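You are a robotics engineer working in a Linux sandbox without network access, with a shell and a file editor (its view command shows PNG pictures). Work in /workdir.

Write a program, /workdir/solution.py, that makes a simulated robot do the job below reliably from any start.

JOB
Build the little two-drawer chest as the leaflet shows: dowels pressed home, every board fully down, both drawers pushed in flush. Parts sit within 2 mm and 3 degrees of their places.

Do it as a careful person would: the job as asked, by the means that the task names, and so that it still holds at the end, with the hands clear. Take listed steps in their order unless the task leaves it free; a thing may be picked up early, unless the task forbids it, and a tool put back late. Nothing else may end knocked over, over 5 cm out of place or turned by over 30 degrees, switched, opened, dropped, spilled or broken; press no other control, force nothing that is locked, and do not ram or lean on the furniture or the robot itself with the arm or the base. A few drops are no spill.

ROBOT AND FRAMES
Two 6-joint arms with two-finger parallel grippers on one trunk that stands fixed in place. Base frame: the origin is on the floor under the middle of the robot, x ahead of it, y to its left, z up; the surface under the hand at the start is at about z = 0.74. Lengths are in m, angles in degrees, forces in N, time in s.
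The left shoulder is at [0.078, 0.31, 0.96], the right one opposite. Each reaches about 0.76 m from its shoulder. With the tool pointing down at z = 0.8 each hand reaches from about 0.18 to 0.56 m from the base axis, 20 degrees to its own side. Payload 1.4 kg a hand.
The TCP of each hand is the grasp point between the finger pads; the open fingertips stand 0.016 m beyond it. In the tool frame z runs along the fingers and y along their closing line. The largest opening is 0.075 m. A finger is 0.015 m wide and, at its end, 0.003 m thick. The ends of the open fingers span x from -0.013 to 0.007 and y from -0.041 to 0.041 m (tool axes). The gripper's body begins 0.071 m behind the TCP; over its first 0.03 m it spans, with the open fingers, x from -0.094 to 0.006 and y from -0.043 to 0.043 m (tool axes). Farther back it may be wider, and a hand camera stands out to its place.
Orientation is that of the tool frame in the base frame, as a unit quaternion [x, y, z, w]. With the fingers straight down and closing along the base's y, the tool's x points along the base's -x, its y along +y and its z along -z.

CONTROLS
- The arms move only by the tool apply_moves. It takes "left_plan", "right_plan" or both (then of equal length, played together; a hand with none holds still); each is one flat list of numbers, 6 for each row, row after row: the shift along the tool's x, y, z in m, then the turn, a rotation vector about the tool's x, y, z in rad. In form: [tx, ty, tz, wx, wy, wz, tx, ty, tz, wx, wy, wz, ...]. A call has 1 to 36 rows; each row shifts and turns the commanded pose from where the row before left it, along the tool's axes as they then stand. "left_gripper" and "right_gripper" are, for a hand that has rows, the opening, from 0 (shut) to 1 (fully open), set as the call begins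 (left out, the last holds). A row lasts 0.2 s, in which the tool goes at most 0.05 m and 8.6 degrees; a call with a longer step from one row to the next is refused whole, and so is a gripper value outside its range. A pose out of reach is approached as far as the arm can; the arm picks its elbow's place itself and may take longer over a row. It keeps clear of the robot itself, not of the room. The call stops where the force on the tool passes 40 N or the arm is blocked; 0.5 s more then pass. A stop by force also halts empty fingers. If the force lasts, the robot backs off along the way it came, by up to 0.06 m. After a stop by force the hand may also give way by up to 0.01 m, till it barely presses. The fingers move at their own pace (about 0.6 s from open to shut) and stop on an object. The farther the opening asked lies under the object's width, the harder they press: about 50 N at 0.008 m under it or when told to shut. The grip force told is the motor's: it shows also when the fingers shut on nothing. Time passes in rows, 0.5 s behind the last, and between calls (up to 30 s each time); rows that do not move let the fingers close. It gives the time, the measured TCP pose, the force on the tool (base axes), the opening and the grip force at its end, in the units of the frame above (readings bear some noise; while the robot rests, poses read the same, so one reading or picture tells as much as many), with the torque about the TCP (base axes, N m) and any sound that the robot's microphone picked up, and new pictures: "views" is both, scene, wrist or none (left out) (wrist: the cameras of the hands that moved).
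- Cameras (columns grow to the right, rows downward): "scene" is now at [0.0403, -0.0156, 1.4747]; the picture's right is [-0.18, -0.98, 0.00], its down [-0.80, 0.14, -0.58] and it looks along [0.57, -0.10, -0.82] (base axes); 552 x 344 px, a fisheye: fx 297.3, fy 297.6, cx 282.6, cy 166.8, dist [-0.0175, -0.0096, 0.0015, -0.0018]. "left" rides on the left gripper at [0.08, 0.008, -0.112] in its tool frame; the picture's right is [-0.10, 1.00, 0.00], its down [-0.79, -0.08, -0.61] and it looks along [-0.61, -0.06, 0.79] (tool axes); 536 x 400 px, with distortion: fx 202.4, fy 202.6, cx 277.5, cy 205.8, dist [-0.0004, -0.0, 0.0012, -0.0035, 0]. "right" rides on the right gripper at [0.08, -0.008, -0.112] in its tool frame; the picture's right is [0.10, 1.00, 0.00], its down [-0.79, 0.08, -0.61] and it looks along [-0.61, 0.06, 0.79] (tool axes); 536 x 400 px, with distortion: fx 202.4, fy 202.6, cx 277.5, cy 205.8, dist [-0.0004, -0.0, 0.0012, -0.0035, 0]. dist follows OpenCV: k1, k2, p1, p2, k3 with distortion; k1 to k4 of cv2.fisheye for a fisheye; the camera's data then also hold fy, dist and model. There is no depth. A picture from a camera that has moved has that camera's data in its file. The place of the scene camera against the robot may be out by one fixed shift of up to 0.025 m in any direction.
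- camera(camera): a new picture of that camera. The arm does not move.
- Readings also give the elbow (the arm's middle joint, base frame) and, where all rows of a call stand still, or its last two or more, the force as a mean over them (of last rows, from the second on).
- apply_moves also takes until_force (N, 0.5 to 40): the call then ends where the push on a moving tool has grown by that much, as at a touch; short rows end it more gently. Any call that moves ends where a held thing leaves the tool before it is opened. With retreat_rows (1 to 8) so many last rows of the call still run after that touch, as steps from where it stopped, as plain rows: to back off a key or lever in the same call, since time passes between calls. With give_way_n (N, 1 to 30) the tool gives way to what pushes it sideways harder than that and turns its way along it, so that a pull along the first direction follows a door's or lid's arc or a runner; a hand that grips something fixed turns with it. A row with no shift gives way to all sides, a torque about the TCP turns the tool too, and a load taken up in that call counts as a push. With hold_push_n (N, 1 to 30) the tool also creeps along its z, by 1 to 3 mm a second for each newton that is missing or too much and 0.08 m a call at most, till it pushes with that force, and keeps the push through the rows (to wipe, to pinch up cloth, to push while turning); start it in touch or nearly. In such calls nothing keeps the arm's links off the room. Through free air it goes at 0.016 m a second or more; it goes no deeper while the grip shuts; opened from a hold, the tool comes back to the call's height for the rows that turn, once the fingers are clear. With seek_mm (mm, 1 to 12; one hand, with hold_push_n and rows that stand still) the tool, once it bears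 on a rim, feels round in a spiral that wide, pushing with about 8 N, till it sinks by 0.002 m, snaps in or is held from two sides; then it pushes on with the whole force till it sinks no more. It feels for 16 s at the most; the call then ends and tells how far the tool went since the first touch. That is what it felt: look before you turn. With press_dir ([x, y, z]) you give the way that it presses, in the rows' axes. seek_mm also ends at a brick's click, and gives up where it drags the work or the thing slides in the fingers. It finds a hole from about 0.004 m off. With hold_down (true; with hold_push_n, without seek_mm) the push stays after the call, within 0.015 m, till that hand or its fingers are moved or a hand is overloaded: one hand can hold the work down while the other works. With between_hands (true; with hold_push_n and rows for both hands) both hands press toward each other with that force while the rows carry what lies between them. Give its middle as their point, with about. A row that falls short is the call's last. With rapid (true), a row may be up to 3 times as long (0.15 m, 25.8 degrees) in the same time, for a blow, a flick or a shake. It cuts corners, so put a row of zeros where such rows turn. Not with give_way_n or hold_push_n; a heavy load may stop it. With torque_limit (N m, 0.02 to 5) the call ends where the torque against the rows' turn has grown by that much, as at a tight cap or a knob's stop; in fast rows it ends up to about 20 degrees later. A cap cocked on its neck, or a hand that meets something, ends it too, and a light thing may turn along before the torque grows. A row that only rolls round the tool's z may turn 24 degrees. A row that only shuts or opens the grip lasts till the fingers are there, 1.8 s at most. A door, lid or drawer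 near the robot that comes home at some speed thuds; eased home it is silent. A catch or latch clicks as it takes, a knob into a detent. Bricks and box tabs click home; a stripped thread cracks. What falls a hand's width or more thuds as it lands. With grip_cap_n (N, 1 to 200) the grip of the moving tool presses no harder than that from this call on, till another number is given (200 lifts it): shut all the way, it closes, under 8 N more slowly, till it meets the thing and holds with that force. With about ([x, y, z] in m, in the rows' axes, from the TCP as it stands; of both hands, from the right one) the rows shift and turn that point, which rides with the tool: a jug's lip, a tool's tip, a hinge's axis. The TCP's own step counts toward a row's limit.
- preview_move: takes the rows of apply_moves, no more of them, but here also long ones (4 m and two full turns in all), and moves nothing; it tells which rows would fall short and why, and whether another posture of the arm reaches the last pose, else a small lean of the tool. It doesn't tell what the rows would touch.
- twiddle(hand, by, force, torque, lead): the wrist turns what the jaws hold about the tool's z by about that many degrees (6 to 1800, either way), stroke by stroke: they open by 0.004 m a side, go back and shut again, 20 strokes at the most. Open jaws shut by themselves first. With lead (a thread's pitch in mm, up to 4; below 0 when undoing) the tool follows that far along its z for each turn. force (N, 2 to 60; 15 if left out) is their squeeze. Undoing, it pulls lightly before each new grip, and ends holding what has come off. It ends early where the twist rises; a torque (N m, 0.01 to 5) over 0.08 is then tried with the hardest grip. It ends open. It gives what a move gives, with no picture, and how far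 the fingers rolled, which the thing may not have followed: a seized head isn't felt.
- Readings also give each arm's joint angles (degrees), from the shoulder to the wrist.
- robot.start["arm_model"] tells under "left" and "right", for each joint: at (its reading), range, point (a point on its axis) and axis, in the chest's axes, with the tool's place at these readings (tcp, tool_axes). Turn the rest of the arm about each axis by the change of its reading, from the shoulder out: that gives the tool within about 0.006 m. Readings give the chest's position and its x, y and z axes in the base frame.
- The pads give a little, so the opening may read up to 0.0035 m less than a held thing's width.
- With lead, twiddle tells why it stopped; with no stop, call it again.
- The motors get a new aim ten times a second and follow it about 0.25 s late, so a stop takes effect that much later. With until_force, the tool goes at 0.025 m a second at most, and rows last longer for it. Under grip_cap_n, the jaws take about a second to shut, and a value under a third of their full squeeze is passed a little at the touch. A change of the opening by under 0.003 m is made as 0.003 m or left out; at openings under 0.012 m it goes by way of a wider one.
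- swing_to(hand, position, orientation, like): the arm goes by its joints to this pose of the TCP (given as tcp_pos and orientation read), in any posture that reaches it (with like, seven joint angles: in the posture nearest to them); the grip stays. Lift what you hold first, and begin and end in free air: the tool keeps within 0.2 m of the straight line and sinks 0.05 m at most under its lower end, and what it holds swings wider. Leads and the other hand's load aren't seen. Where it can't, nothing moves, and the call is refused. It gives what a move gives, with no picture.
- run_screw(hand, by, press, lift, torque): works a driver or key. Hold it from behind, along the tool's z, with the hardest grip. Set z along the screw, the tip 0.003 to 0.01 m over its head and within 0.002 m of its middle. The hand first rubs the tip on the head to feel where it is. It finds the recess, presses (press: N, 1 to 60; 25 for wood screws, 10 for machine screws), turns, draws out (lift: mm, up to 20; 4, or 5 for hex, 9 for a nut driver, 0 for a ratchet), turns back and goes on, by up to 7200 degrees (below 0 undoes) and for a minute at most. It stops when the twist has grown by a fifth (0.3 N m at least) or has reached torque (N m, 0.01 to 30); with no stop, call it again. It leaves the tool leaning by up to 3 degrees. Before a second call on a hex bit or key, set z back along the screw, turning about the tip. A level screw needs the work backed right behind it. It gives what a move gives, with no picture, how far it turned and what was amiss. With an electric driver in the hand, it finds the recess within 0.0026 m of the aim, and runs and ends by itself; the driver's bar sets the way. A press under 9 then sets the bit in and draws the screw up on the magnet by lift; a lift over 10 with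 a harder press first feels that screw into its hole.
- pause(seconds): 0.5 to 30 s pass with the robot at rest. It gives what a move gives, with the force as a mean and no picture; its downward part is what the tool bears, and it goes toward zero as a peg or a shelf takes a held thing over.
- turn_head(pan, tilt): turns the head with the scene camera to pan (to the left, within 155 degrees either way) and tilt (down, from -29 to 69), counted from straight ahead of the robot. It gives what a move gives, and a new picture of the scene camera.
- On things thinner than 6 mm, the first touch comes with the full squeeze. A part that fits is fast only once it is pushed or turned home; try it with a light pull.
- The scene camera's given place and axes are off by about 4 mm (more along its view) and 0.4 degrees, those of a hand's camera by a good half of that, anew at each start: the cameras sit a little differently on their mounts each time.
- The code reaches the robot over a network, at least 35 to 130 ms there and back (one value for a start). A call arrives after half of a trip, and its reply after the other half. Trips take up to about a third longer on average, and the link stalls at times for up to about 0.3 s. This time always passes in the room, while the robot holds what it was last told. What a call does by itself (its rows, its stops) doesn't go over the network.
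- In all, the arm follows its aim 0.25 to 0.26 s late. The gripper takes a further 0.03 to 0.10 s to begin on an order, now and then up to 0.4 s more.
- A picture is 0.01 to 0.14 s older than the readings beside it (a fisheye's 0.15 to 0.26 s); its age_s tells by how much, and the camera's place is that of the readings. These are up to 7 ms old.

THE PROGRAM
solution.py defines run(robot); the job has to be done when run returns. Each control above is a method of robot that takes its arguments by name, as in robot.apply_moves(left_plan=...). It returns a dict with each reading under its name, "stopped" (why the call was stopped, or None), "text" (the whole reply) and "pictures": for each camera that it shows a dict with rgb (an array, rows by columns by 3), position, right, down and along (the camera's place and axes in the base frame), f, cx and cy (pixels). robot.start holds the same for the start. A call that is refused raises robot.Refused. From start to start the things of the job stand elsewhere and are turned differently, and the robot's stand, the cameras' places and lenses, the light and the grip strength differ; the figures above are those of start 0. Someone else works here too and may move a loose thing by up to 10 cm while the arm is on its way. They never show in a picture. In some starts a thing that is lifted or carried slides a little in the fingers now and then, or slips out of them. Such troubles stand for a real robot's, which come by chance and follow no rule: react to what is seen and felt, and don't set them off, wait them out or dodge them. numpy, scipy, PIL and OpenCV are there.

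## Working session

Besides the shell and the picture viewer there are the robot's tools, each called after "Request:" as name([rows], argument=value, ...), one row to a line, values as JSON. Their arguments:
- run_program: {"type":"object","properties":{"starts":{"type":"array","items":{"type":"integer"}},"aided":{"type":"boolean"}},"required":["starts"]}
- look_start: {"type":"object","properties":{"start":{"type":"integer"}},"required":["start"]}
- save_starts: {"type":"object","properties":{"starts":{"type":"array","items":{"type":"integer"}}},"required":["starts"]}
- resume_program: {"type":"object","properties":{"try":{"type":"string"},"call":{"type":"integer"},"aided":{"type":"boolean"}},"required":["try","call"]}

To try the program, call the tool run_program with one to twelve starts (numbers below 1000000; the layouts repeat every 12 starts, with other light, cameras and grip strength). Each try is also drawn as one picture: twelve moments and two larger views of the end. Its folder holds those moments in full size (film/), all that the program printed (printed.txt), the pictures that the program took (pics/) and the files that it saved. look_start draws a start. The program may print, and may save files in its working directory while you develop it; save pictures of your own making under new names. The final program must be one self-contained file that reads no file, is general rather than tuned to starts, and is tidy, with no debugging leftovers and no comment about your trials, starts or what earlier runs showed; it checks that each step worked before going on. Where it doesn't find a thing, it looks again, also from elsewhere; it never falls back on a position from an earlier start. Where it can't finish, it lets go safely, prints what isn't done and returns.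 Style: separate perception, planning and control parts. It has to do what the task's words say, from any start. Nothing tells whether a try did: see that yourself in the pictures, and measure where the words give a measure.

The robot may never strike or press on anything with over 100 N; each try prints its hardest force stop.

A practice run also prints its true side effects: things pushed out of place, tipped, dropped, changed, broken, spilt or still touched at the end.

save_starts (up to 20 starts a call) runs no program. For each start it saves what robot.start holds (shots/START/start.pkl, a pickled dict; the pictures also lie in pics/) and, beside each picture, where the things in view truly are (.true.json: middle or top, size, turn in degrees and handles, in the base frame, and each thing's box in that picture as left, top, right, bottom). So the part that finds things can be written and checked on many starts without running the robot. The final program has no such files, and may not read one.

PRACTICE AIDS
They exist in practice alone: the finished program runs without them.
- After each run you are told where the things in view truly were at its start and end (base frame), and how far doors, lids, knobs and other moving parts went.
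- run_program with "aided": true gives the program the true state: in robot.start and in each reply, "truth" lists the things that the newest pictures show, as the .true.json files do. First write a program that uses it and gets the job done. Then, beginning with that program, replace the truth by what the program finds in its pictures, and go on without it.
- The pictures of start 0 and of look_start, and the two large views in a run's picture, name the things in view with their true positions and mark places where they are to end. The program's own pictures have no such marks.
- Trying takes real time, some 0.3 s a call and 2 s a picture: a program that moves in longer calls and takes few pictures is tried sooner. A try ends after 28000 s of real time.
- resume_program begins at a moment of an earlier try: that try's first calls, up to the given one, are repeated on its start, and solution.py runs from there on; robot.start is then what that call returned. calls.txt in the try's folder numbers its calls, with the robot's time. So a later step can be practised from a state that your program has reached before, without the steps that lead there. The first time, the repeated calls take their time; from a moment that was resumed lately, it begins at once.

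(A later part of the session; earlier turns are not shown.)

```bash
cd /workdir; cat src/j_survey.py src/k_board.py
```

```text
# ======================================================================================
# The job: finding the board and the loose parts
# ======================================================================================

BOARD_LEVEL = 0.749
DRAWER_AREA = (-0.185, 0.3, -0.37, 0.37)
DOWEL_AREA = (-0.2, 0.42, -0.42, 0.42)
# Tool places (x, y toward the hand's side, z) and attitudes (swing, tilt, roll) for the first pictures.
FIRST_VIEWS = [(-0.03, 0.1, 0.2, 0, 15, 0), (0, 0.06, 0.17, 0, 25, 50), (-0.02, 0.12, 0.16, 0, 20, -50),
               (-0.05, 0.08, 0.15, 30, 25, 0), (-0.03, 0.12, 0.16, -25, 25, 0)]


class Survey:
    """Finds out where the board, the hands and the loose parts are."""

    def __init__(self, rig):
        self.rig, self.world, self.cal, self.plan = rig, rig.world, rig.cal, rig.plan

    def begin(self):
        self.rig.follow({hand: np.linspace(self.rig.arms[hand].q, parked(hand), 8)[1:] for hand in HANDS}, 0.04)
        self.overview()
        for hand in HANDS:
            self.calibrate(hand)

    def scene(self):
        """A scene picture that is fitted to the board, and the board's pose as this camera has it."""
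        for pan, tilt in ((6, 55), (0, 50), (18, 58), (-10, 60)):
            picture = Picture(self.rig.call('turn_head', pan=pan, tilt=tilt)['pictures']['scene'])
            rough = find_board(picture, BOARD_LEVEL)
            if rough is not None:
                self.world.room = self.world.room or make_room(rough[0, 3])
                picture.pose, picture.cov = inverse(rough) @ picture.given, spread(15, 15, 15, 0.8, 0.8, 0.8)
                known = [part for part in self.world.parts() if not part.lost and not part.hand]
                picture.blockers = [self.world.room]
                refine([picture], known, [], picture.blockers)
                if picture.sound:
                    board = picture.given @ inverse(picture.pose)
                    return picture, pose([*board[:2, 3], BOARD_LEVEL], rot_z(heading(board)))
        raise Trouble('the work board is not in sight')

    def overview(self):
        """Places the board and the drawers by the scene camera."""
        picture, board = self.scene()
        self.cal.set_board(board, 15 * MM, 1.2 * DEG)
        self.add_drawers(picture)

    def relocate(self):
        """Finds the parts that are no longer where they were: from near by, or else over the whole board."""
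        self.rig.park(*HANDS)
        for part in self.world.lost():
            if part not in self.world.drawers:
                self.look_for(part)
        self.rig.park(*HANDS)
        picture = self.scene()[0]
        self.world.drawers = [drawer for drawer in self.world.drawers if drawer not in self.world.lost()]
        self.add_drawers(picture)
        for part in self.world.lost():
            if not self.recognise(picture, part, 0.5):
                raise Trouble(f'the {part.name} is nowhere to be seen')

    def look_for(self, part):
        """Looks from well above at the place that a lost part was taken from, and at the one where it was last."""
        for place in (part.taken_from, part.pose):
            part.pose, points = place, apply(place, part.shell(0.03))
            part.doubt(4 * RESTING)
            picture = self.look_at(points, np.ones(len(points)), floor=0.14)
            if not part.lost or picture and picture.sound and self.recognise(picture, part, 0.65):
                return

    def recognise(self, picture, part, share):
        """Tries a lost part in a picture at all places to which it may have gone or leant, and tells if it was found."""
        places = [shifted(part.pose, (x, y, 0)) for x, y in itertools.product(np.arange(-0.1, 0.11, 0.025), repeat=2)]
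        places += [part.pose @ pose((x, 0, 0), rot_x(lean * DEG)) for x in (0, -0.015, 0.015) for lean in (-10, 10, -22, 22)]
        place = track_down(picture, part, self.world.besides(part), places, spread(10, 10, 3, 2, 2, 8), share)
        if place is not None:
            part.pose, part.lost = place, False
            part.doubt(spread(3, 3, 3, 1, 1, 2))
        return place is not None

    def shift_board(self, board, shift, turn):
        self.world.room.pose = inverse(board) @ self.cal.board() @ self.world.room.pose
        self.cal.set_board(board, shift, turn)
        self.rig.carry()

    def add_drawers(self, picture):
        masks = []
        for _ in range(4):
            picture.solids, picture.free = Solids(self.world.parts() + masks), None
            place = spot_drawer(picture, DRAWER_AREA) if len(self.world.drawers) < 2 else None
            if place is None:
                break
            drawer = make_drawer(place)
            drawer.doubt(spread(5, 5, 2, 1.5, 1.5, 4))
            (self.world.drawers if confirm(picture, drawer, self.world.parts()) else masks).append(drawer)
            drawer.rest(0)
            drawer.stir(2)

    def calibrate(self, hand):
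        side = 1 if hand == 'left' else -1
        sound, offsets = 0, []
        for x, y, z, swing, tilt, roll in FIRST_VIEWS:
            place = np.array([x, side * y, z])
            outward = unit((place - apply(inverse(self.cal.board()), SHOULDER[hand])) * [1, 1, 0])
            R = tool_axes(np.arctan2(outward[1], outward[0]) - side * swing * DEG, tilt * DEG, roll * DEG)
            tools = np.array([pose(place - back * outward, R) for back in np.arange(0, 0.25, 0.01)])
            reachable = joint_room(self.cal.joints(hand, tools)) > 3 * DEG
            if reachable.any():
                self.rig.travel(hand, tools[reachable.argmax()], FULL_OPENING)
                picture = self.rig.look(hand)[0][0]
                sound += picture.sound
                offsets.append(spot_fingers(picture, self.rig.arms[hand].width, self.cal.fingers[hand]))
        self.rig.park(hand)
        offsets = [offset for offset in offsets if offset is not None]
        if sound < 3 or not offsets:
            raise Trouble(f'the {hand} camera does not make out the board and the fingers')
        self.cal.fingers[hand] = self.cal.fingers[hand] @ step_pose(np.median(offsets, axis=0))

    def look_at(self, points, weights, floor=0.0):
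        """Takes the picture that shows most of some weighted points, with the fingers over a floor; None if no hand can look there."""
        views = {hand: self.plan.view(hand, points, weights, floor) for hand in HANDS}
        hand = max(HANDS, key=lambda hand: views[hand][1])
        if views[hand][0] is None:
            return None
        self.rig.go(hand, views[hand][0])
        return self.rig.look(hand)[0][0]

    def watch(self, part, way):
        """Posts the free hand where its camera shows the chest and a held part on its way there."""
        hand = other(part.hand)
        tool = self.plan.vantage(hand, part, way)[0]
        if tool is not None:
            self.rig.travel(hand, tool)
            self.rig.onlooker = hand
        self.rig.look(part.hand)

    def inspect(self, part):
        """Measures how a part stands on the chest, and tells if it was seen."""
        views = {hand: self.plan.vantage(hand, part) for hand in HANDS}
        hand = min(HANDS, key=lambda hand: views[hand][1])
        if views[hand][0] is None:
            raise Trouble(f'no hand can look at the {part.name}')
        self.rig.go(hand, views[hand][0])
        part.stir(0.5)
        return part in self.rig.look(hand)[1]

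    def update_dowels(self, picture, area=DOWEL_AREA):
        """Strikes out the loose dowels that a picture does not show where it should, and enters the new ones."""
        if not picture.sound:
            return
        counts = picture.counts
        for dowel in self.world.loose_dowels():
            looked, found = counts.get(dowel, (0, 0))
            if looked >= 10 and found < 0.45 * looked:
                self.world.dowels.remove(dowel)
        picture.solids, picture.free = Solids(self.world.parts() + picture.blockers[1:]), None
        for place in spot_dowels([picture], self.plan.things(), area):
            dowel = make_dowel(place)
            dowel.doubt(spread(1, 1, 3, 3, 3, 1) if stands(dowel) else spread(2, 2, 0.4, 2, 2, 8))
            if confirm(picture, dowel, self.world.parts()) and stands_out(picture, dowel):
                axis, eye = apply(dowel.pose, [[0, 0, z] for z in (-0.008, 0, 0.008)]), picture.pose[:3, 3]
                twice = self.world.dowels and np.isfinite(Solids(self.world.dowels).cast(eye, axis - eye)[0]).any()
                # Next to a drawer, wood counts as a dowel only if the drawer itself has been made out.
                walled = any(Solids([drawer]).distance(axis).min() < (0.002 if looked < 1.7 * found else 0.02)
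                             for drawer, (looked, found) in counts.items() if drawer in self.world.drawers)
                fitted = Solids([self.world.chest.pegs()]).distance(axis + np.linspace(0, 0.03, 7)[:, None, None] * unit(eye - axis)).min() < 0.005
                if not (twice or walled or fitted) and Solids(self.world.parts()).distance(axis).max() > 0.002:
                    self.world.dowels.append(dowel)

    def still_there(self, dowel):
        """Takes another look at a loose dowel, and strikes it out unless it shows."""
        points = apply(dowel.pose, dowel.shell()) + 0.002 * UP
        picture = self.look_at(points, np.ones(len(points)))
        if picture is not None and not stands_out(picture, dowel):
            self.world.dowels.remove(dowel)
        return dowel in self.world.dowels

    def find_dowels(self, wanted, near=None, views=12):
        """Looks round, first near the holder or a given point, until so many loose dowels are known."""
        points, open_ = resting_places(self.plan.things(), 0.008, DOWEL_AREA)
        points = points[open_]
        middle = np.c_[np.clip(points[:, 0], -0.12, 0.3), np.full(len(points), HOLDER_Y * MM)] if near is None else near[:2]
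        weights = np.exp(-np.linalg.norm(points[:, :2] - middle, axis=1) / 0.05) * np.where(points[:, 2] > 0.03, 0.1, 1)
        for _ in range(views):
            if len(self.world.loose_dowels()) >= wanted:
                break
            some = self.plan.random.choice(len(points), 700, p=weights / weights.sum())
            picture = self.look_at(points[some], np.ones(len(some)))
            if picture is None:
                weights[some] *= 0.1
            else:
                weights *= 1.02 - np.minimum(1, 1.5 * sight(picture, points)[1])
                self.update_dowels(picture)


# ======================================================================================
# The job: handling parts, and bringing the work within reach
# ======================================================================================

IN_HAND = spread(1.2, 0.3, 1.2, 0.5, 2, 0.4)


class Bench:
    """Takes hold of parts and moves them about."""

    def __init__(self, survey):
        self.survey, self.rig, self.world, self.cal, self.plan = survey, survey.rig, survey.world, survey.cal, survey.plan

    def line_up(self, hand, aim, gap, point=TIP_MIDDLE, way=UP, within=0.0008, turn=DEG, tries=4):
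        """Brings a hand, under the cameras' eyes, to a gap short of the pose that the aim gives by the latest pictures."""
        for _ in range(3):
            self.rig.settle(hand, shifted(aim(), gap * way), point, within, tries, way, turn)
            self.rig.look(hand)
            if self.world.chest.lost:
                raise Trouble('the chest is not where it was')
            if self.rig.is_at(hand, shifted(aim(), gap * way), point, 1.5 * within, way, 1.5 * turn):
                break

    def grip(self, hand, *widths):
        """Shuts the fingers, and checks that they have stopped on something of one of these widths."""
        width = self.rig.set_fingers(hand, 0)
        if not any(max(wanted - 0.004, 0.001) < width < wanted + 0.0025 for wanted in widths):
            raise Trouble(f'the {hand} fingers have missed their hold')
        return width

    def check_hold(self, part, doubt=IN_HAND):
        """Measures how a part sits in the fingers, even if it has swung round between them."""
        part.doubt(doubt, self.rig.tool(part.hand))
        pictures, seen = self.rig.look(part.hand)
        if self.rig.arms[part.hand].width < 0.001:
            raise Trouble(f'the {part.name} has slipped from the fingers')
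        if part.lost:
            tool = self.rig.tool(part.hand)
            swung = [tool @ pose(R=rot_y(angle * DEG)) @ part.grip for angle in range(-60, 61, 8)]
            place = track_down(pictures[0], part, self.world.besides(part), swung, spread(4, 4, 4, 3, 3, 3))
            part.grip, part.lost = part.grip if place is None else inverse(tool) @ place, False
            self.rig.carry()
        return part in seen

    def take(self, part, choice, errand=None):
        """Grips a wall of a part from above and lifts the part clear."""
        hand = choice.hand
        self.rig.go(hand, raised(part.pose @ choice.tool, 0.05), choice.opening)
        part.stir(0.7)
        if part not in self.rig.look(hand)[1]:
            part.lost = True
            raise Trouble(f'the {part.name} is not where it was')
        self.line_up(hand, lambda: part.pose @ choice.tool, 0.028, within=0.0012)
        self.rig.glide(hand, part.pose @ choice.tool)
        self.rig.settle(hand, part.pose @ choice.tool, within=0.0015, tries=2)
        self.rig.look(hand)
        self.pinch(part, choice)
        part.taken_from, part.errand, part.base = part.pose, errand, None
        self.lift(part)
        self.check_hold(part)

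    def lift(self, part):
        """Raises a held part until it is out of whatever guides it."""
        for _ in range(3):
            self.rig.rise(part.hand, 0.03)
            if Solids(self.plan.things()).distance(apply(part.pose, part.shell())).min() > 0.002:
                break

    def pinch(self, part, choice):
        """Shuts the fingers on a wall, which draws it in line with them."""
        self.grip(choice.hand, choice.width)
        off = step_between(choice.tool, inverse(part.pose) @ self.rig.tool(choice.hand))
        part.hand, part.grip = choice.hand, inverse(choice.tool @ step_pose(off * [1, 0, 1, 0, 1, 0]))

    def pass_on(self, part, choice):
        """Has the other hand take a held wall from above."""
        giver, taker = part.hand, choice.hand
        self.bring(part, self.plan.rendezvous(part, choice))
        self.rig.travel(taker, raised(part.pose @ choice.tool, 0.05), choice.opening + 0.006)
        for gap in (0.028, 0.028, 0):
            self.rig.look(*HANDS)
            self.rig.settle(taker, raised(part.pose @ choice.tool, gap), within=0.0015, tries=3)
        self.pinch(part, choice)
        self.rig.set_fingers(giver, choice.opening + 0.006)
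        self.rig.rise(giver, 0.04)
        self.rig.park(giver)
        self.check_hold(part)

    def hover(self, part, base, place, point=(0, 0, 0), way=UP, within=0.0008, turn=0.4 * DEG, tries=7):
        """Lines up a point of a held part with a place in the frame of a base."""
        self.line_up(part.hand, lambda: base.pose @ place @ inverse(part.grip), 0, apply(part.grip, point), way, within, turn, tries)

    def bring(self, part, place):
        self.rig.go(part.hand, place @ inverse(part.grip))
        self.check_hold(part)

    def set_down(self, part, place):
        hand = part.hand
        self.bring(part, raised(place, 0.025))
        self.hover(part, self.world.board, raised(place, 0.006), within=0.002, turn=DEG, tries=4)
        self.rig.glide(hand, raised(place, -0.0015) @ inverse(part.grip), 0.003)
        self.rig.release(hand, self.rig.arms[hand].width + 0.012)
        part.rest(place[2, 3])
        self.rig.rise(hand, 0.04)
        self.rig.look(hand)

    def deliver(self, part):
        """Sets a part down at the end of its errand; should that fail, its errand is to go back."""
        place, part.errand = part.errand, part.taken_from
        self.set_down(part, place)

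    def fetch(self, part, last_grips, goals, grips=None, stages=()):
        """Takes up a part so that it can go through its goals, and sets it down for a new grip where that is needed."""
        for _ in range(4):
            choice, stage = self.plan.transfer(part, last_grips, goals, grips or last_grips, stages)
            if not choice:
                break
            self.take(part, choice, stage)
            if stage is None:
                return
            self.deliver(part)
        raise Trouble(f'no hand can bring the {part.name} to its place')

    def push_down(self, point, force):
        """Presses on a point with the shut fingers."""
        choice = self.plan.either(touches(point + 0.008 * UP, -UP), [np.eye(4)])
        if not choice:
            raise Trouble('no hand can press there')
        self.rig.go(choice.hand, raised(choice.tool, 0.015), 0.0)
        self.line_up(choice.hand, lambda: choice.tool, -0.003, within=0.0015)
        self.rig.press(choice.hand, force)
        self.rig.relax(choice.hand)
        self.rig.rise(choice.hand, 0.035)

    def take_handle(self, hand, moved):
        for _ in range(3):
            choice = self.plan.handle(hand, moved)
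            if not choice:
                raise Trouble(f'the {hand} hand finds no hold on the work board')
            over = self.plan.above(hand, choice.tool, 0.05 if hand == 'right' else 0.075)
            self.rig.go(hand, over, choice.opening)
            self.survey.update_dowels(self.rig.look(hand)[0][0])
            if Space(self.plan.things()).leeway(choice.tool, choice.opening) > 0.002:
                break
        self.rig.settle(hand, over, within=0.002)
        self.line_up(hand, lambda: choice.tool, 0.014, within=0.0012)
        self.rig.glide(hand, choice.tool)
        self.grip(hand, choice.width)
        return choice.opening

    def slide_board(self, goal):
        """Slides the work board with both hands to a pose in the base frame."""
        start = self.cal.board()
        moved = inverse(start) @ goal
        openings = {hand: self.take_handle(hand, moved) for hand in HANDS}
        first = {hand: self.rig.tool(hand) for hand in HANDS}
        way = unit(moved[:3, 3])
        forces = {hand: 6 * way + 4 * UP for hand in HANDS}
        try:
            for _ in range(20):
                left_over = max((apply(moved, first[hand][:3, 3]) - self.rig.tool(hand)[:3, 3]) @ way for hand in HANDS)
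                if left_over < 0.005:
                    break
                ends = {hand: shifted(moved @ first[hand], -max(left_over - 0.02, 0) * way) for hand in HANDS}
                self.rig.follow({hand: self.rig.course(hand, raised(end, (self.rig.tool(hand) - end)[2, 3]), forces[hand])
                                 for hand, end in ends.items()}, 0.006)
                # Pushing along the table also drives the soft arms up or down; they are kept lifting a little.
                forces = {hand: 0.7 * np.clip(self.rig.arms[hand].force[2] + 3, -15, 15) * UP for hand in HANDS}
        finally:
            self.rig.relax(*HANDS)
            before, after = (np.array([tools[hand][:3, 3] * [1, 1, 0] for hand in HANDS])
                             for tools in (first, {hand: self.rig.tool(hand) for hand in HANDS}))
            R = rot_z(np.diff([np.arctan2(*(ends[0] - ends[1])[1::-1]) for ends in (before, after)])[0])
            self.survey.shift_board(start @ pose(after.mean(axis=0) - R @ before.mean(axis=0), R), 4 * MM, 0.7 * DEG)
            self.world.dowels = []
            for hand in HANDS:
                self.rig.set_fingers(hand, openings[hand])
            for hand in HANDS:
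                self.rig.rise(hand, 0.09, 0.012)
            for hand in HANDS:
                self.rig.look(hand)
```

```bash
cd /workdir; cat src/i_control.py src/b_kit.py
```

```text
# ======================================================================================
# Control: moving the soft arms, gripping, pressing and looking
# ======================================================================================

def rows_along(hand, joints):
    tools = [forward(q, hand) for q in joints]
    return np.array([step_between(a, b) for a, b in zip(tools, tools[1:])])


def paced(paths, steps):
    """Joint angles, row by row, along the hands' paths: with given row lengths, starting and ending gently."""
    moves = np.array([rows_along(hand, path) for hand, path in paths.items()])
    sizes = np.maximum(np.linalg.norm(moves[..., :3], axis=2), np.linalg.norm(moves[..., 3:], axis=2) / 3.2).max(axis=0)
    run = np.r_[0, np.cumsum(sizes / steps + 1e-9)]
    for count in itertools.count(1):
        speeds = np.minimum(1, np.minimum(np.arange(1, count + 1) / 2, np.arange(count, 0, -1) / 3))
        if speeds.sum() >= run[-1]:
            break
    marks = np.r_[0, np.cumsum(speeds), speeds.sum()] * run[-1] / speeds.sum()
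    return {hand: np.array([np.interp(marks, run, column) for column in path.T]).T for hand, path in paths.items()}


def parked(hand):
    """Joint angles that keep a hand out of the way and out of the scene camera's view."""
    side = 1 if hand == 'left' else -1
    return backward(pose([0.28, side * 0.53, 0.97], tool_axes(side * 20 * DEG, 15 * DEG)), hand)


class Rig:
    """Works the robot, and keeps the world and the calibration in step with it."""

    def __init__(self, robot, world):
        self.robot, self.world = robot, world
        self.arms = {hand: Arm(hand, robot.start) for hand in HANDS}
        lenses = {hand: Picture(robot.start['pictures'][hand], hand) for hand in HANDS}
        self.cal = Calibration({hand: inverse(forward(arm.q, hand)) @ lenses[hand].given for hand, arm in self.arms.items()})
        self.plan = Planner(world, self.cal, self.arms, lenses)
        self.tool = self.plan.tool
        self.onlooker, self.snaps = None, 0

    def call(self, name, **arguments):
        try:
            reply = getattr(self.robot, name)(**arguments)
        except self.robot.Refused as refusal:
            raise Trouble(f'{name} was refused: {refusal}')
        for hand, arm in self.arms.items():
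            if hand + '_tcp_pos' in reply:
                moved = arm.read(reply)
                if moved > 0.15 * DEG:
                    self.cal.travelled(hand, moved)
        if reply.get('stopped'):
            self.forget_command(*HANDS)
        self.snaps += 'snap' in str(reply.get('heard'))
        self.carry()
        return reply

    def carry(self):
        for part in self.world.parts():
            if part.hand:
                part.pose = self.tool(part.hand) @ part.grip

    def send(self, joints, opening=None, **options):
        """One call of rows through the joint angles of one or both hands; raises Trouble if they do not all run."""
        for hand, path in joints.items():
            options[hand + '_plan'] = rows_along(hand, path).ravel().tolist()
            if opening is not None:
                options[hand + '_gripper'] = float(np.clip(opening / FULL_OPENING, 0, 1))
            self.arms[hand].command = path[-1]
        try:
            reply = self.call('apply_moves', **options)
            fault = reply['stopped'] or next((key for key in reply if 'hand out of reach' in key), None)
            if fault:
                raise Trouble(fault)
        except Trouble:
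            self.forget_command(*HANDS)
            raise
        return reply

    def hold_still(self, *hands, rows=1, **options):
        return self.send({hand: [self.arms[hand].command] * (rows + 1) for hand in hands}, **options)

    def forget_command(self, *hands):
        for arm in map(self.arms.get, hands):
            arm.command, arm.command_known, arm.sag = arm.q, False, np.zeros(6)

    def follow(self, paths, steps, opening=None):
        joints = paced({hand: np.vstack([self.arms[hand].command, path]) for hand, path in paths.items()}, steps)
        for first in range(0, min(map(len, joints.values())) - 1, 36):
            self.send({hand: path[first:first + 37] for hand, path in joints.items()}, opening)

    def regain_command(self, hand):
        """Puts the command where the arm is, after a call that has left it unknown."""
        arm = self.arms[hand]
        if not arm.command_known:
            tool, arm.command = forward(arm.q, hand), arm.q
            with contextlib.suppress(Trouble):
                self.call('swing_to', hand=hand, position=tool[:3, 3].tolist(),
                          orientation=Rotation.from_matrix(tool[:3, :3]).as_quat().tolist())
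            arm.command_known = True

    def move(self, hand, goal, opening=None, wary=False):
        """Takes a hand to some joint angles along a free way, and tells if it got there; if wary, it stops short of a tight spot."""
        arm, load = self.arms[hand], self.world.load(hand)
        if not np.all(np.isfinite(goal)):
            raise Trouble(f'the {hand} hand does not reach')
        self.onlooker = None if hand == self.onlooker else self.onlooker
        self.regain_command(hand)
        opening = None if load else opening
        path, clear = self.plan.route(hand, goal, max(arm.width, opening or 0))
        stop = np.flatnonzero(clear[:np.flatnonzero(clear < 0.011).max(initial=0)] > 0.015).max(initial=0)
        short = wary and stop > 6
        if short:
            path, clear = path[:stop + 1], clear[:stop + 1]
        steps = np.clip(1.2 * np.minimum(clear[1:], clear[:-1]), 0.008, 0.03 if load else 0.04)
        fade = np.clip(np.linspace(4, -4, len(path)), 0, 1)[:, None]
        last = np.clip((path[-1] - path[max(-4, -len(path))]) / STICKING, -1, 1)
        path = path + fade * (arm.command - arm.q) + fade[::-1] * 0.8 * STICKING * last
        arm.sag = np.zeros(6)
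        self.follow({hand: path[1:]}, steps, opening)
        if np.abs(arm.command - arm.q).max() > 2.2 * DEG:
            self.forget_command(hand)
        return not short

    def travel(self, hand, tool, opening=None):
        """Takes a hand to a pose, with a look before any tight spot."""
        if not self.move(hand, self.cal.joints(hand, tool), opening, wary=True):
            self.look(hand)
            self.move(hand, self.cal.joints(hand, tool), opening)

    def go(self, hand, tool, opening=None):
        """Takes a hand to a pose, with the other one out of its way."""
        if self.plan.near(hand, tool):
            self.park(other(hand))
        self.travel(hand, tool, opening)

    def park(self, *hands):
        for hand in hands:
            if np.abs(self.arms[hand].q - parked(hand)).max() > 5 * DEG:
                self.move(hand, parked(hand))

    def course(self, hand, goal, force=(0, 0, 0), point=TIP_MIDDLE):
        """Commands that move a hand straight to a pose, leading each joint by its friction and by a force to be added."""
        self.regain_command(hand)
        arm = self.arms[hand]
        start, shares = self.tool(hand) @ pose(point), np.linspace(0, 1, 9)
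        tools = np.array([blend(start, goal @ pose(point), share) for share in shares]) @ pose(-point)
        path = self.cal.joints(hand, tools, arm.sense)
        way = path[-1] - path[0]
        path += self.cal.joints(hand, goal, np.where(np.abs(way) > 0.15 * DEG, np.sign(way), arm.sense)) - path[-1]
        if joint_room(path).min() < min(joint_room(arm.q), 0) - 6 * DEG:
            raise Trouble(f'the {hand} hand does not reach')
        moving = np.abs(way) > np.array([0.03, 0.03, 0.04, 0.06, 0.08, 0.25]) * DEG
        lead = arm.command - arm.q
        taut = (lead - arm.sag) * np.sign(way) > 0.5 * STICKING
        lead = np.where(moving & ~taut, arm.sag + STICKING * np.sign(way), lead)
        extra = jacobian(path[-1], hand, point)[:3].T @ self.cal.board()[:3, :3] @ force / STIFFNESS
        path = path[1:] + lead + shares[1:, None] * extra
        path[-1] = np.where(moving, path[-1], arm.command + extra)
        return path

    def glide(self, hand, goal, step=0.008, **options):
        self.follow({hand: self.course(hand, goal, **options)}, step)

    def is_at(self, hand, goal, point, within, way, turn):
        """Whether a point of a hand is where the goal puts it; along a given way it may be further off."""
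        error = apply(self.tool(hand), point) - apply(goal, point)
        askew = np.linalg.norm(step_between(self.tool(hand), goal)[3:])
        return np.linalg.norm(error - 0.6 * (error @ way) * way) < within and askew < turn

    def settle(self, hand, goal, point=TIP_MIDDLE, within=0.0008, tries=4, way=UP, turn=DEG):
        """Corrects a hand until it is at its goal, or has had so many tries."""
        for _ in range(tries):
            if self.is_at(hand, goal, point, within, way, turn):
                break
            self.glide(hand, goal, point=point)

    def relax(self, *hands):
        """Takes back the commands to where the arms are, so that they no longer push."""
        for hand in hands:
            self.regain_command(hand)
        self.follow({hand: [self.arms[hand].q] for hand in hands}, 0.015)
        for hand in hands:
            self.arms[hand].sag = np.zeros(6)

    def rise(self, hand, height, step=0.01):
        """Lifts a hand straight up, or as nearly so as the arm can."""
        self.glide(hand, self.cal.tool(hand, self.plan.lifted(hand, self.arms[hand].q, height)), step)

    def press(self, hand, force):
        """Presses straight down for some seconds."""
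        try:
            self.call('apply_moves', hold_push_n=force, press_dir=(-self.tool(hand)[2, :3]).tolist(), **{hand + '_plan': [0.0] * 6 * 20})
        finally:
            self.forget_command(hand)
            self.world.chest.stir(1)

    def set_fingers(self, hand, opening, **options):
        self.hold_still(hand, opening=opening, **options)
        return self.arms[hand].width

    def release(self, hand, opening):
        load = self.world.load(hand)
        if load:
            load.hand = load.errand = None
        self.set_fingers(hand, opening)
        self.world.chest.stir(0.5)

    def look(self, *hands):
        """Takes pictures, also with an onlooker's camera, and refines all by them; tells the pictures and the parts seen."""
        hands += (self.onlooker,) * (self.onlooker not in (None, *hands))
        reply = self.hold_still(*hands, views='wrist')
        pictures = [Picture(reply['pictures'][hand], hand) for hand in hands]
        for picture in pictures:
            arm = self.arms[picture.hand]
            picture.pose, picture.cov, _ = self.cal.expect(arm.hand, arm.q, arm.sense)
        blockers = [self.world.room] + [self.plan.hand(hand) for hand in HANDS]
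        tools = {hand: self.tool(hand) for hand in HANDS}
        parts = self.world.parts()
        seen = observe(pictures, parts, blockers)
        for picture in pictures:
            picture.blockers, picture.solids = blockers, Solids(parts + blockers[1:])
            tools[picture.hand] = picture.pose @ self.cal.fingers[picture.hand]
            if picture.sound:
                self.cal.learn(picture.hand, self.arms[picture.hand].q, self.arms[picture.hand].sense, picture)
        for part in seen:
            if part.hand:
                part.grip = inverse(tools[part.hand]) @ part.pose
        self.carry()
        return pictures, seen


# ======================================================================================
# The kit: shapes of the parts, in millimetres, each in its own frame
# ======================================================================================

OTHER, WHITE, BLUE, WOOD, PINK, BLACK, BROWN, GREY = range(8)
RESTING = spread(1.5, 1.5, 0.1, 0.05, 0.05, 0.8)


class Part:
    """A rigid thing, and where it is.

    Its outline comes from boxes and from round pieces (pins, holes); the bulk lists further
    boxes that only take up room.  The play is the covariance of the ways in which it can shift.
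    A held part has a hand, and a grip: its pose in that tool's frame; if it is only to be set
    down elsewhere, that place is its errand.  A part that has been put on the chest has that
    for its base, until it is found to be home.
    """

    def __init__(self, name, boxes=(), rounds=(), bulk=(), at=None, edges=True):
        self.name = name
        self.boxes, self.bulk = ([(np.array(b[0:6:2]) * MM, np.array(b[1:6:2]) * MM, b[6]) for b in group]
                                 for group in (boxes, bulk))
        self.rounds = [(points * MM, colour) for points, colour in rounds]
        self.edges = edges
        self.pose = self.taken_from = np.eye(4) if at is None else at
        self.cov, self.play = spread(0.4, 0.4, 0.2, 0.1, 0.1, 0.2), RESTING
        self.hand = self.grip = self.errand = self.base = None
        self.home = self.lost = False

    def doubt(self, play, frame=None):
        """Sets how uncertain the pose is, along and about the axes of a frame (or of the board, at the part)."""
        local = inverse(self.pose) @ (pose(self.pose[:3, 3]) if frame is None else frame)
        turn = np.kron(np.eye(2), local[:3, :3])
        turn[:3, 3:] = np.cross(local[:3, 3], local[:3, :3].T).T
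        self.cov = self.play = turn @ play @ turn.T

    def stir(self, size):
        """Allows for the part having shifted by so many times its play."""
        self.cov = self.cov + size ** 2 * self.play

    def rest(self, level):
        """Takes the part to stand upright on a level."""
        self.pose = pose([*self.pose[:2, 3], level], rot_z(heading(self.pose)))
        self.doubt(RESTING)

    def at(self, place):
        """A copy at another pose."""
        twin = copy.copy(self)
        twin.pose = place
        return twin

    def shell(self, spacing=0.015):
        """Points all over the part, in its own frame."""
        return np.vstack([surface(lo, hi, spacing) for lo, hi, _ in self.boxes + self.bulk])


def turned(profile, x=0.0, y=0.0):
    """Points on an upright round piece; the profile lists (height, radius)."""
    a = np.arange(16) * np.pi / 8
    return np.vstack([np.c_[x + r * np.cos(a), y + r * np.sin(a), np.full(16, z)] for z, r in profile])


PEGS = (-42, 30)
PLINTH_TOP = 17
HOLES = [(x, y) for y in (-127.5, 0, 127.5) for x in PEGS]
HOLDER_Y = -178
HOLDER_HOLES = [(x, HOLDER_Y) for x in (-100, -60, -20, 20, 60, 100)]
UPRIGHTS = {'partition': (54.2, 185, 0), 'right side': (67.5, 232, -127.5), 'left side': (67.5, 279, 127.5)}
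BACK_Y = 322
RACKS = [(y, 40, 8) for _, y, _ in UPRIGHTS.values()] + [(BACK_Y, 75, 2)]
TABLE = -9
RAILS = (-150, -50)


def make_board():
    """The work board with all that is fixed to it: a dowel holder, rails and clips."""
    rails = [(*RAILS, y - 6, y + 6, 0, 25, BLACK) for y in (-70, 70)]
    clips = [(a * x - 8, a * x + 8, y + b * (half + 3) - 3, y + b * (half + 3) + 3, 0, 16, BLACK)
             for y, x, half in RACKS for a in (-1, 1) for b in (-1, 1)]
    boxes = [(-180, 180, -350.3, 350.3, -8, -0.7, BLUE), (-120, 120, -193.3, -163, 0.5, 11.3, BLACK)]
    return Part('work board', boxes, bulk=rails + clips)


class Chest(Part):
    """The plinth with all that has come home on it; its frame is under the plinth's middle."""

    def __init__(self):
        holes = [(turned([(PLINTH_TOP, 4.2)], x, y), BLACK) for x, y in HOLES]
        super().__init__('chest', [(-67.4, 67.4, -134.8, 134.8, 2.5, 16.8, WHITE)], holes, at=pose((0.085, 0, 0)))

    def join(self, part, place):
        """Makes a part a piece of the chest, at a place in its frame."""
        boxes, bulk = ([(*np.sort(apply(place, [lo, hi]), axis=0), colour) for lo, hi, colour in group]
                       for group in (part.boxes, part.bulk))
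        bare = [(points, colour) for points, colour in self.rounds
                if not any(np.all((lo < points.mean(axis=0)) & (points.mean(axis=0) < hi)) for lo, hi, _ in boxes + bulk)]
        self.rounds = bare + [(apply(place, points), colour) for points, colour in part.rounds]
        self.boxes, self.bulk, part.home = self.boxes + boxes, self.bulk + bulk, True

    def pegs(self):
        """The dowels, pins and knobs alone."""
        twin = self.at(self.pose)
        twin.boxes = []
        return twin


def make_upright(name):
    rear, y, _ = UPRIGHTS[name]
    pins = [(turned([(75, 4), (82.5, 4), (84.7, 2.5)], x), WOOD) for x in PEGS]
    return Part(name, [(-67.5, rear, -7.4, 7.4, 0.5, 74.7, WHITE)], pins,
                [(x - 4, x + 4, -4, 4, 75, 85, WOOD) for x in PEGS], pose((0, y * MM, 0)))


def make_back():
    return Part('back', [(-124.5, 124.5, -1.4, 1.4, -0.3, 73.2, BROWN)], at=pose((0, BACK_Y * MM, 0)))


def make_top():
    return Part('top', [(-67.4, 67.4, -134.8, 134.8, 0.3, 14.8, WHITE), (55.6, 67.4, -134.8, 134.8, 14.8, 40, WHITE)],
                at=pose((-0.1, 0, 0.025)))


def make_drawer(at):
    """A drawer; its frame is at the middle of the front's lower edge, with x toward the back."""
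    boxes = [(0, 7.8, -55.1, 55.1, 0.5, 72.8, PINK), (7.8, 116.5, -55.1, -50.2, 0, 62.8, WOOD), (7.8, 116.5, 50.2, 55.1, 0, 62.8, WOOD),
             (113.7, 118.7, -52.5, 52.5, 0, 62.8, WOOD), (7.8, 113.7, -50.2, 50.2, 0, 4.2, WOOD)]
    knob = turned([(-20, 5), (-16, 8.5), (-12, 4.5)])[:, ::-1] + [0, 0, 39]
    return Part('drawer', boxes, [(knob, WOOD)], [(-20, 0, -8.5, 8.5, 30.5, 47.5, WOOD)], at)


def make_dowel(at):
    """A dowel; its frame is in its middle, with z along it."""
    shape = turned([(-15, 2.6), (-13.3, 4), (13.3, 4), (15, 2.6)])
    return Part('dowel', rounds=[(shape, WOOD)], bulk=[(-3.8, 3.8, -3.8, 3.8, -15, 15, WOOD)], at=at)


def make_room(distance):
    """The table, and the space taken by the leaflets, by things beside the board and by the robot."""
    trunk = 160 - distance / MM
    return Part('room', [(-215, 600, -900, 900, -60, TABLE, GREY)], edges=False, bulk=[
        (265, 600, -900, 900, TABLE, 260, OTHER), (-215, 270, 395, 900, TABLE, 70, OTHER),
        (-215, 270, -900, -395, TABLE, 70, OTHER), (trunk - 200, trunk, -900, 900, -300, 700, OTHER)])


class World:
    """What is known of the things on the table."""

    def __init__(self):
        self.room, self.board, self.chest = None, make_board(), Chest()
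        self.uprights = [make_upright(name) for name in UPRIGHTS]
        self.back, self.top = make_back(), make_top()
        self.drawers, self.dowels = [], []

    def parts(self):
        """The work board, and all that can move on it."""
        parts = [self.board, self.chest, *self.uprights, self.back, self.top, *self.drawers, *self.dowels]
        return [part for part in parts if not part.home]

    def besides(self, part):
        return [rest for rest in self.parts() if rest is not part]

    def loose_dowels(self):
        return [dowel for dowel in self.dowels if not dowel.hand]

    def lost(self):
        return [part for part in self.parts() if part.lost and not part.hand]

    def load(self, hand):
        return next((part for part in self.parts() if part.hand == hand), None)
```

```bash
cd /workdir; cat dev/lg.sh; cat dev/hooks.py; cat dev/env.py; grep -n "put_board_back" runs/034_start120/log.txt | head; tail -60 runs/034_start120/log.txt | cut -c1-260
```

```text
#!/bin/bash
# usage: lg.sh RUN from to [regex] [width]
awk -v a=$2 -v b=$3 '{n=substr($1,2)+0} /^\[/ && n>=a && n<=b' /workdir/runs/$1/log.txt | grep -E "${4:-.}" | sed -E "s/np.float64//g;s/ unseen \[\]//;s/, /,/g;s/\.0([],])/\1/g;s/; the commanded pose is now the measured one//g;s/the (left|right) tool went since the first touch/went/;s/,'stopped in row [0-9]+ \((left|right) hand\)': '[^']*'//;s/it sank and bears again,or is held from two sides/SANK/;s/stopped in row/row/;s/^\[([0-9]+) [0-9]+s\]/\1/" | cut -c1-${5:-190}
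def show(d): return mm(d.pose[:3,3])
def pose_txt(T): return mm(T[:3,3]),(rotvec(T[:3,:3])/DEG).round(1).tolist()
def rel(s,p): return pose_txt(inverse(s.world.chest.pose)@p.pose)
def hooks():
    for n in ('lay_out','hand_over','insert','drive'):
        wrap(Dowelling,n,before=lambda s,*a,n=n:say('==',n,*[(d.hand,mm(d.grip[:3,3]),d.grip[:3,2].round(2).tolist(),mm(s.overlap(d))) for d in a[:1]],*a[1:2]))
    for n in ('pick','nudge'):
        wrap(Dowelling,n,before=lambda s,d,c,*a,n=n:say('==',n,show(d),true_of(d)[0],c.hand,round(c.score,1),*a,'known',len(s.world.loose_dowels()),'empty',len(s.empty)))
    wrap(Survey,'find_dowels',lambda s,r,*a,**k:say('dowels',[(show(d),true_of(d)[0]) for d in s.world.loose_dowels()]))
    wrap(Rig,'set_fingers',lambda s,r,h,o,**k:say('fingers',h[0],mm(o),mm(r),'tip',mm(apply(s.tool(h),TIP_MIDDLE))))
    wrap(Rig,'press',lambda s,r,h,*a,**k:say('press',h[0],a,r,P.force[h],mm(apply(s.tool(h),TIP_MIDDLE)),[pose_txt(d.pose) for d in s.world.parts() if d.hand]))
    def bd(s,r,d,start,f):
        foot=apply(d.pose,DOWEL_END); h=min(s.empty,key=lambda h:np.linalg.norm(s.mouth(h)-foot))
        say('bear',d.hand[0],f,'foot',mm(foot-s.mouth(h)),'tilt',(d.pose[:2,2]/DEG).round(1).tolist(),P.force[d.hand],s.rig.snaps,'true',true_of(d),true_of(s.world.chest))
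    wrap(Dowelling,'bear_down',bd)
    def lk(s,r,*h):
        if 'insert' in [sys._getframe(i).f_code.co_name for i in (2,3)] and sys._getframe(2).f_code.co_name in ('insert','g'):
            d=s.world.load(h[0]); foot=apply(inverse(s.world.chest.pose)@d.pose,DOWEL_END)/MM; hole=min(HOLES,key=lambda h:np.linalg.norm(foot[:2]-h))
            say('entry',d.hand[0],(foot-[*hole,17]).round(1).tolist(),'tilt',(d.pose[:2,2]/DEG).round(1).tolist(),P.force[d.hand],true_of(d),true_of(s.world.chest))
    wrap(Rig,'look',lk)
    wrap(Bench,'take',before=lambda s,p,c,*a:say('== take',p.name,pose_txt(p.pose),true_of(p),c.hand,round(c.score,1),mm(c.tool[:3,3]),c.tool[:3,2].round(2)))
    wrap(Bench,'pass_on',before=lambda s,p,c:say('== pass_on',p.name,c.hand,round(c.score,1),mm(c.tool[:3,3]),c.tool[:3,2].round(2)))
    wrap(Bench,'set_down',before=lambda s,p,T:say('== set_down',p.name,pose_txt(T)))
    wrap(Bench,'hover',lambda s,r,p,*a,**k:say('hover',p.name,rel(s,p),true_of(p),'q',(s.rig.arms[p.hand].q/DEG).round().tolist()))
    wrap(Bench,'push_down',before=lambda s,p,f:say('== push_down',mm(p),f))
    wrap(Carcass,'misfit',lambda s,r,p,*a:say('== misfit',p.name,mm(r),rel(s,p),true_of(p),'chest',pose_txt(s.chest.pose),true_of(s.chest)))
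    wrap(Carcass,'lower',lambda s,r,p,pl,h,*a:say('lower',p.name,mm(h),'stays',mm(r),rel(s,p),P.force[p.hand]))
    wrap(Planner,'vantage',lambda s,r,h,p,*a:say('vantage',h[0],p.name,mm(r[1]),r[0] is not None and mm((r[0]@inverse(s.cal.fingers[h]))[:3,3])))
    wrap(Survey,'relocate',lambda s,r:say('== relocated',[(p.name,pose_txt(p.pose)) for p in s.world.drawers+[s.world.top]]),lambda s:say('== relocate',[p.name for p in s.world.parts() if p.lost]))
    wrap(Drawers,'push',before=lambda s,p,proud:say('== push',mm(proud),rel(s,p),true_of(p),true_of(s.chest)))
    wrap(Drawers,'pull',before=lambda s,p:say('== pull',rel(s,p),true_of(p),true_of(s.chest)))
    wrap(Chest,'join',before=lambda s,p,T:say('== join',p.name,pose_txt(inverse(s.pose)@p.pose),true_of(p),pose_txt(s.pose),true_of(s)))
    wrap(Bench,'slide_board',lambda s,r,g:say('== slid',mm(g[:2,3]),mm(s.cal.board()[:2,3]),true_board() is not None and pose_txt(true_board())))
    wrap(Rig,'glide',lambda s,r,h,*a,**k:[say('glide',d.name,pose_txt(inverse(s.world.chest.pose)@d.pose) if d.name=='drawer' else mm(apply(inverse(s.world.chest.pose)@d.pose,BACK_FEET)-np.array([0.057,0,0.092])),P.force[h]) for d in s.world.parts() if d.hand==h and d.name in ('drawer','back') and len(a)>1 and a[1]<0.005])
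    wrap(Rig,'follow',lambda s,r,paths,*a,**k:len(paths)==2 and s.world.room and say('both',[mm(s.tool(h)[:3,3]) for h in HANDS],P.force))
    wrap(Rig,'move',lambda s,r,h,*a,**k:r or say('wary',h[0],mm(s.tool(h)[:3,3])))
    wrap(Job,'next_stop',lambda s,r,g,*a:say('next_stop',mm(g[:2,3]),r is not None and mm(r[:2,3]),[round(s.rig.plan.handle(h,np.eye(4)).score,1) for h in HANDS]))
    wrap(Job,'recover',before=lambda s:say('== recover','' if sys.exc_info()[0] is Trouble else traceback.format_exc()))
    wrap(Survey,'recognise',lambda s,r,pic,p,*a:say('== recognise',p.name,pic.hand,r,pose_txt(p.pose),true_of(p)))
    wrap(Survey,'still_there',lambda s,r,d:say('== still_there',show(d),r))
    wrap(Rig,'forget_command',before=lambda s,*h:len(h)==1 and sys._getframe(2).f_code.co_name=='move' and say('DESYNC',h,((s.arms[h[0]].command-s.arms[h[0]].q)/DEG).round(1)))
def stages(robot,names,ck=None):
    instrument(robot); hooks(); name=''
    try:
        job=load(ck) if ck else Job(P)
        if not ck: job.survey.begin()
        for name in names:
            (getattr(job,name) if isinstance(name,str) else lambda:name(job))(); name=getattr(name,'__name__',name); keep(job,name); print(name,P.n,round(P.t),end='; ')
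    except Exception: say(traceback.format_exc()); print('FAILED',name,traceback.format_exc()[-200:])
    finally: finish()
import glob as _g
for _f in sorted(_g.glob('/workdir/src/[a-z]_*.py'))+['/workdir/dev/dbg.py']: exec(compile(open(_f).read(),_f,'exec'))
def offline():
    g=globals(); exec(open('/workdir/dev/probe.py').read(),g); import types
    g['P']=types.SimpleNamespace(n=0,t=0,truth=[]); m=types.ModuleType('<run_path>'); m.__dict__.update(g); sys.modules['<run_path>']=m
733:  File "solution.py", line 3093, in put_board_back
[995 2012s] TROUBLE right hand out of reach, approached as far as the arm can
[995 2012s] == recover 
[998 2015s] fingers l 38.6 38.4 tip [-39.7, 185.0, 7.8]
[1002 2022s] next_stop [531.3, 13.2] [531.3, 13.2] [np.float64(-0.0), np.float64(-1.3)]
[1002 2022s] next_stop [531.3, 13.2] [531.3, 13.2] [np.float64(-0.0), np.float64(-1.3)]
[1004 2025s] look l [(125, 139)] unseen []
[1004 2025s] settle l [-1.2, -0.3, 0.1]
[1006 2029s] settle l [0.5, 0.2, -0.8]
[1007 2030s] look l [(101, 114)] unseen []
[1009 2033s] fingers l 0.0 28.6 tip [-42.6, 185.0, 7.6]
[1011 2036s] look r [(145, 171)] unseen []
[1011 2036s] settle r [-1.3, -1.0, -0.9]
[1012 2038s]   ! {'right hand out of reach, approached as far as the arm can': "row 6 (row 6: the arm would meet the robot's body; short by 0.004 m and 0.0 degrees)"}
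[1012 2038s] TROUBLE right hand out of reach, approached as far as the arm can
[1012 2038s] Traceback (most recent call last):
  File "solution.py", line 3262, in stages
    (getattr(job,name) if isinstance(name,str) else lambda:name(job))(); name=getattr(name,'__name__',name); keep(job,name); print(name,P.n,round(P.t),end='; ')
    ~~~~~~~~~~~~~~~~~~~~~~~~~~~~~~~~~~~~~~~~~~~~~~~~~~~~~~~~~~~~~~~~~^^
  File "solution.py", line 3093, in put_board_back
    if self.origin is not None and not self.slide_board(self.origin, 0.025):
                                       ~~~~~~~~~~~~~~~~^^^^^^^^^^^^^^^^^^^^
  File "solution.py", line 3060, in slide_board
    self.persist(lambda: self.bench.slide_board(self.next_stop(goal, least)), lambda: self.next_stop(goal, least) is None, 3, 6)
    ~~~~~~~~~~~~^^^^^^^^^^^^^^^^^^^^^^^^^^^^^^^^^^^^^^^^^^^^^^^^^^^^^^^^^^^^^^^^^^^^^^^^^^^^^^^^^^^^^^^^^^^^^^^^^^^^^^^^^^^^^^^^
  File "solution.py", line 3012, in persist
    step()
    ~~~~^^
  File "solution.py", line 3060, in <lambda>
    self.persist(lambda: self.bench.slide_board(self.next_stop(goal, least)), lambda: self.next_stop(goal, least) is None, 3, 6)
                         ~~~~~~~~~~~~~~~~~~~~~~^^^^^^^^^^^^^^^^^^^^^^^^^^^^^
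  File "solution.py", line 3192, in g
    r=f(self,*a,**k)
  File "solution.py", line 2333, in slide_board
    openings = {hand: self.take_handle(hand, moved) for hand in HANDS}
                      ~~~~~~~~~~~~~~~~^^^^^^^^^^^^^
  File "solution.py", line 2324, in take_handle
    self.line_up(hand, lambda: choice.tool, 0.014, within=0.0012)
    ~~~~~~~~~~~~^^^^^^^^^^^^^^^^^^^^^^^^^^^^^^^^^^^^^^^^^^^^^^^^^
  File "solution.py", line 2195, in line_up
    self.rig.settle(hand, shifted(aim(), gap * way), point, within, tries, way, turn)
    ~~~~~~~~~~~~~~~^^^^^^^^^^^^^^^^^^^^^^^^^^^^^^^^^^^^^^^^^^^^^^^^^^^^^^^^^^^^^^^^^^
  File "solution.py", line 3192, in g
    r=f(self,*a,**k)
  File "solution.py", line 1928, in settle
    self.glide(hand, goal, point=point)
    ~~~~~~~~~~^^^^^^^^^^^^^^^^^^^^^^^^^
  File "solution.py", line 3192, in g
    r=f(self,*a,**k)
  File "solution.py", line 1915, in glide
    self.follow({hand: self.course(hand, goal, **options)}, step)
    ~~~~~~~~~~~^^^^^^^^^^^^^^^^^^^^^^^^^^^^^^^^^^^^^^^^^^^^^^^^^^
  File "solution.py", line 3192, in g
    r=f(self,*a,**k)
  File "solution.py", line 1842, in follow
    self.send({hand: path[first:first + 37] for hand, path in joints.items()}, opening)
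    ~~~~~~~~~^^^^^^^^^^^^^^^^^^^^^^^^^^^^^^^^^^^^^^^^^^^^^^^^^^^^^^^^^^^^^^^^^^^^^^^^^^
  File "solution.py", line 1826, in send
    raise Trouble(fault)
<run_path>.Trouble: right hand out of reach, approached as far as the arm can
```

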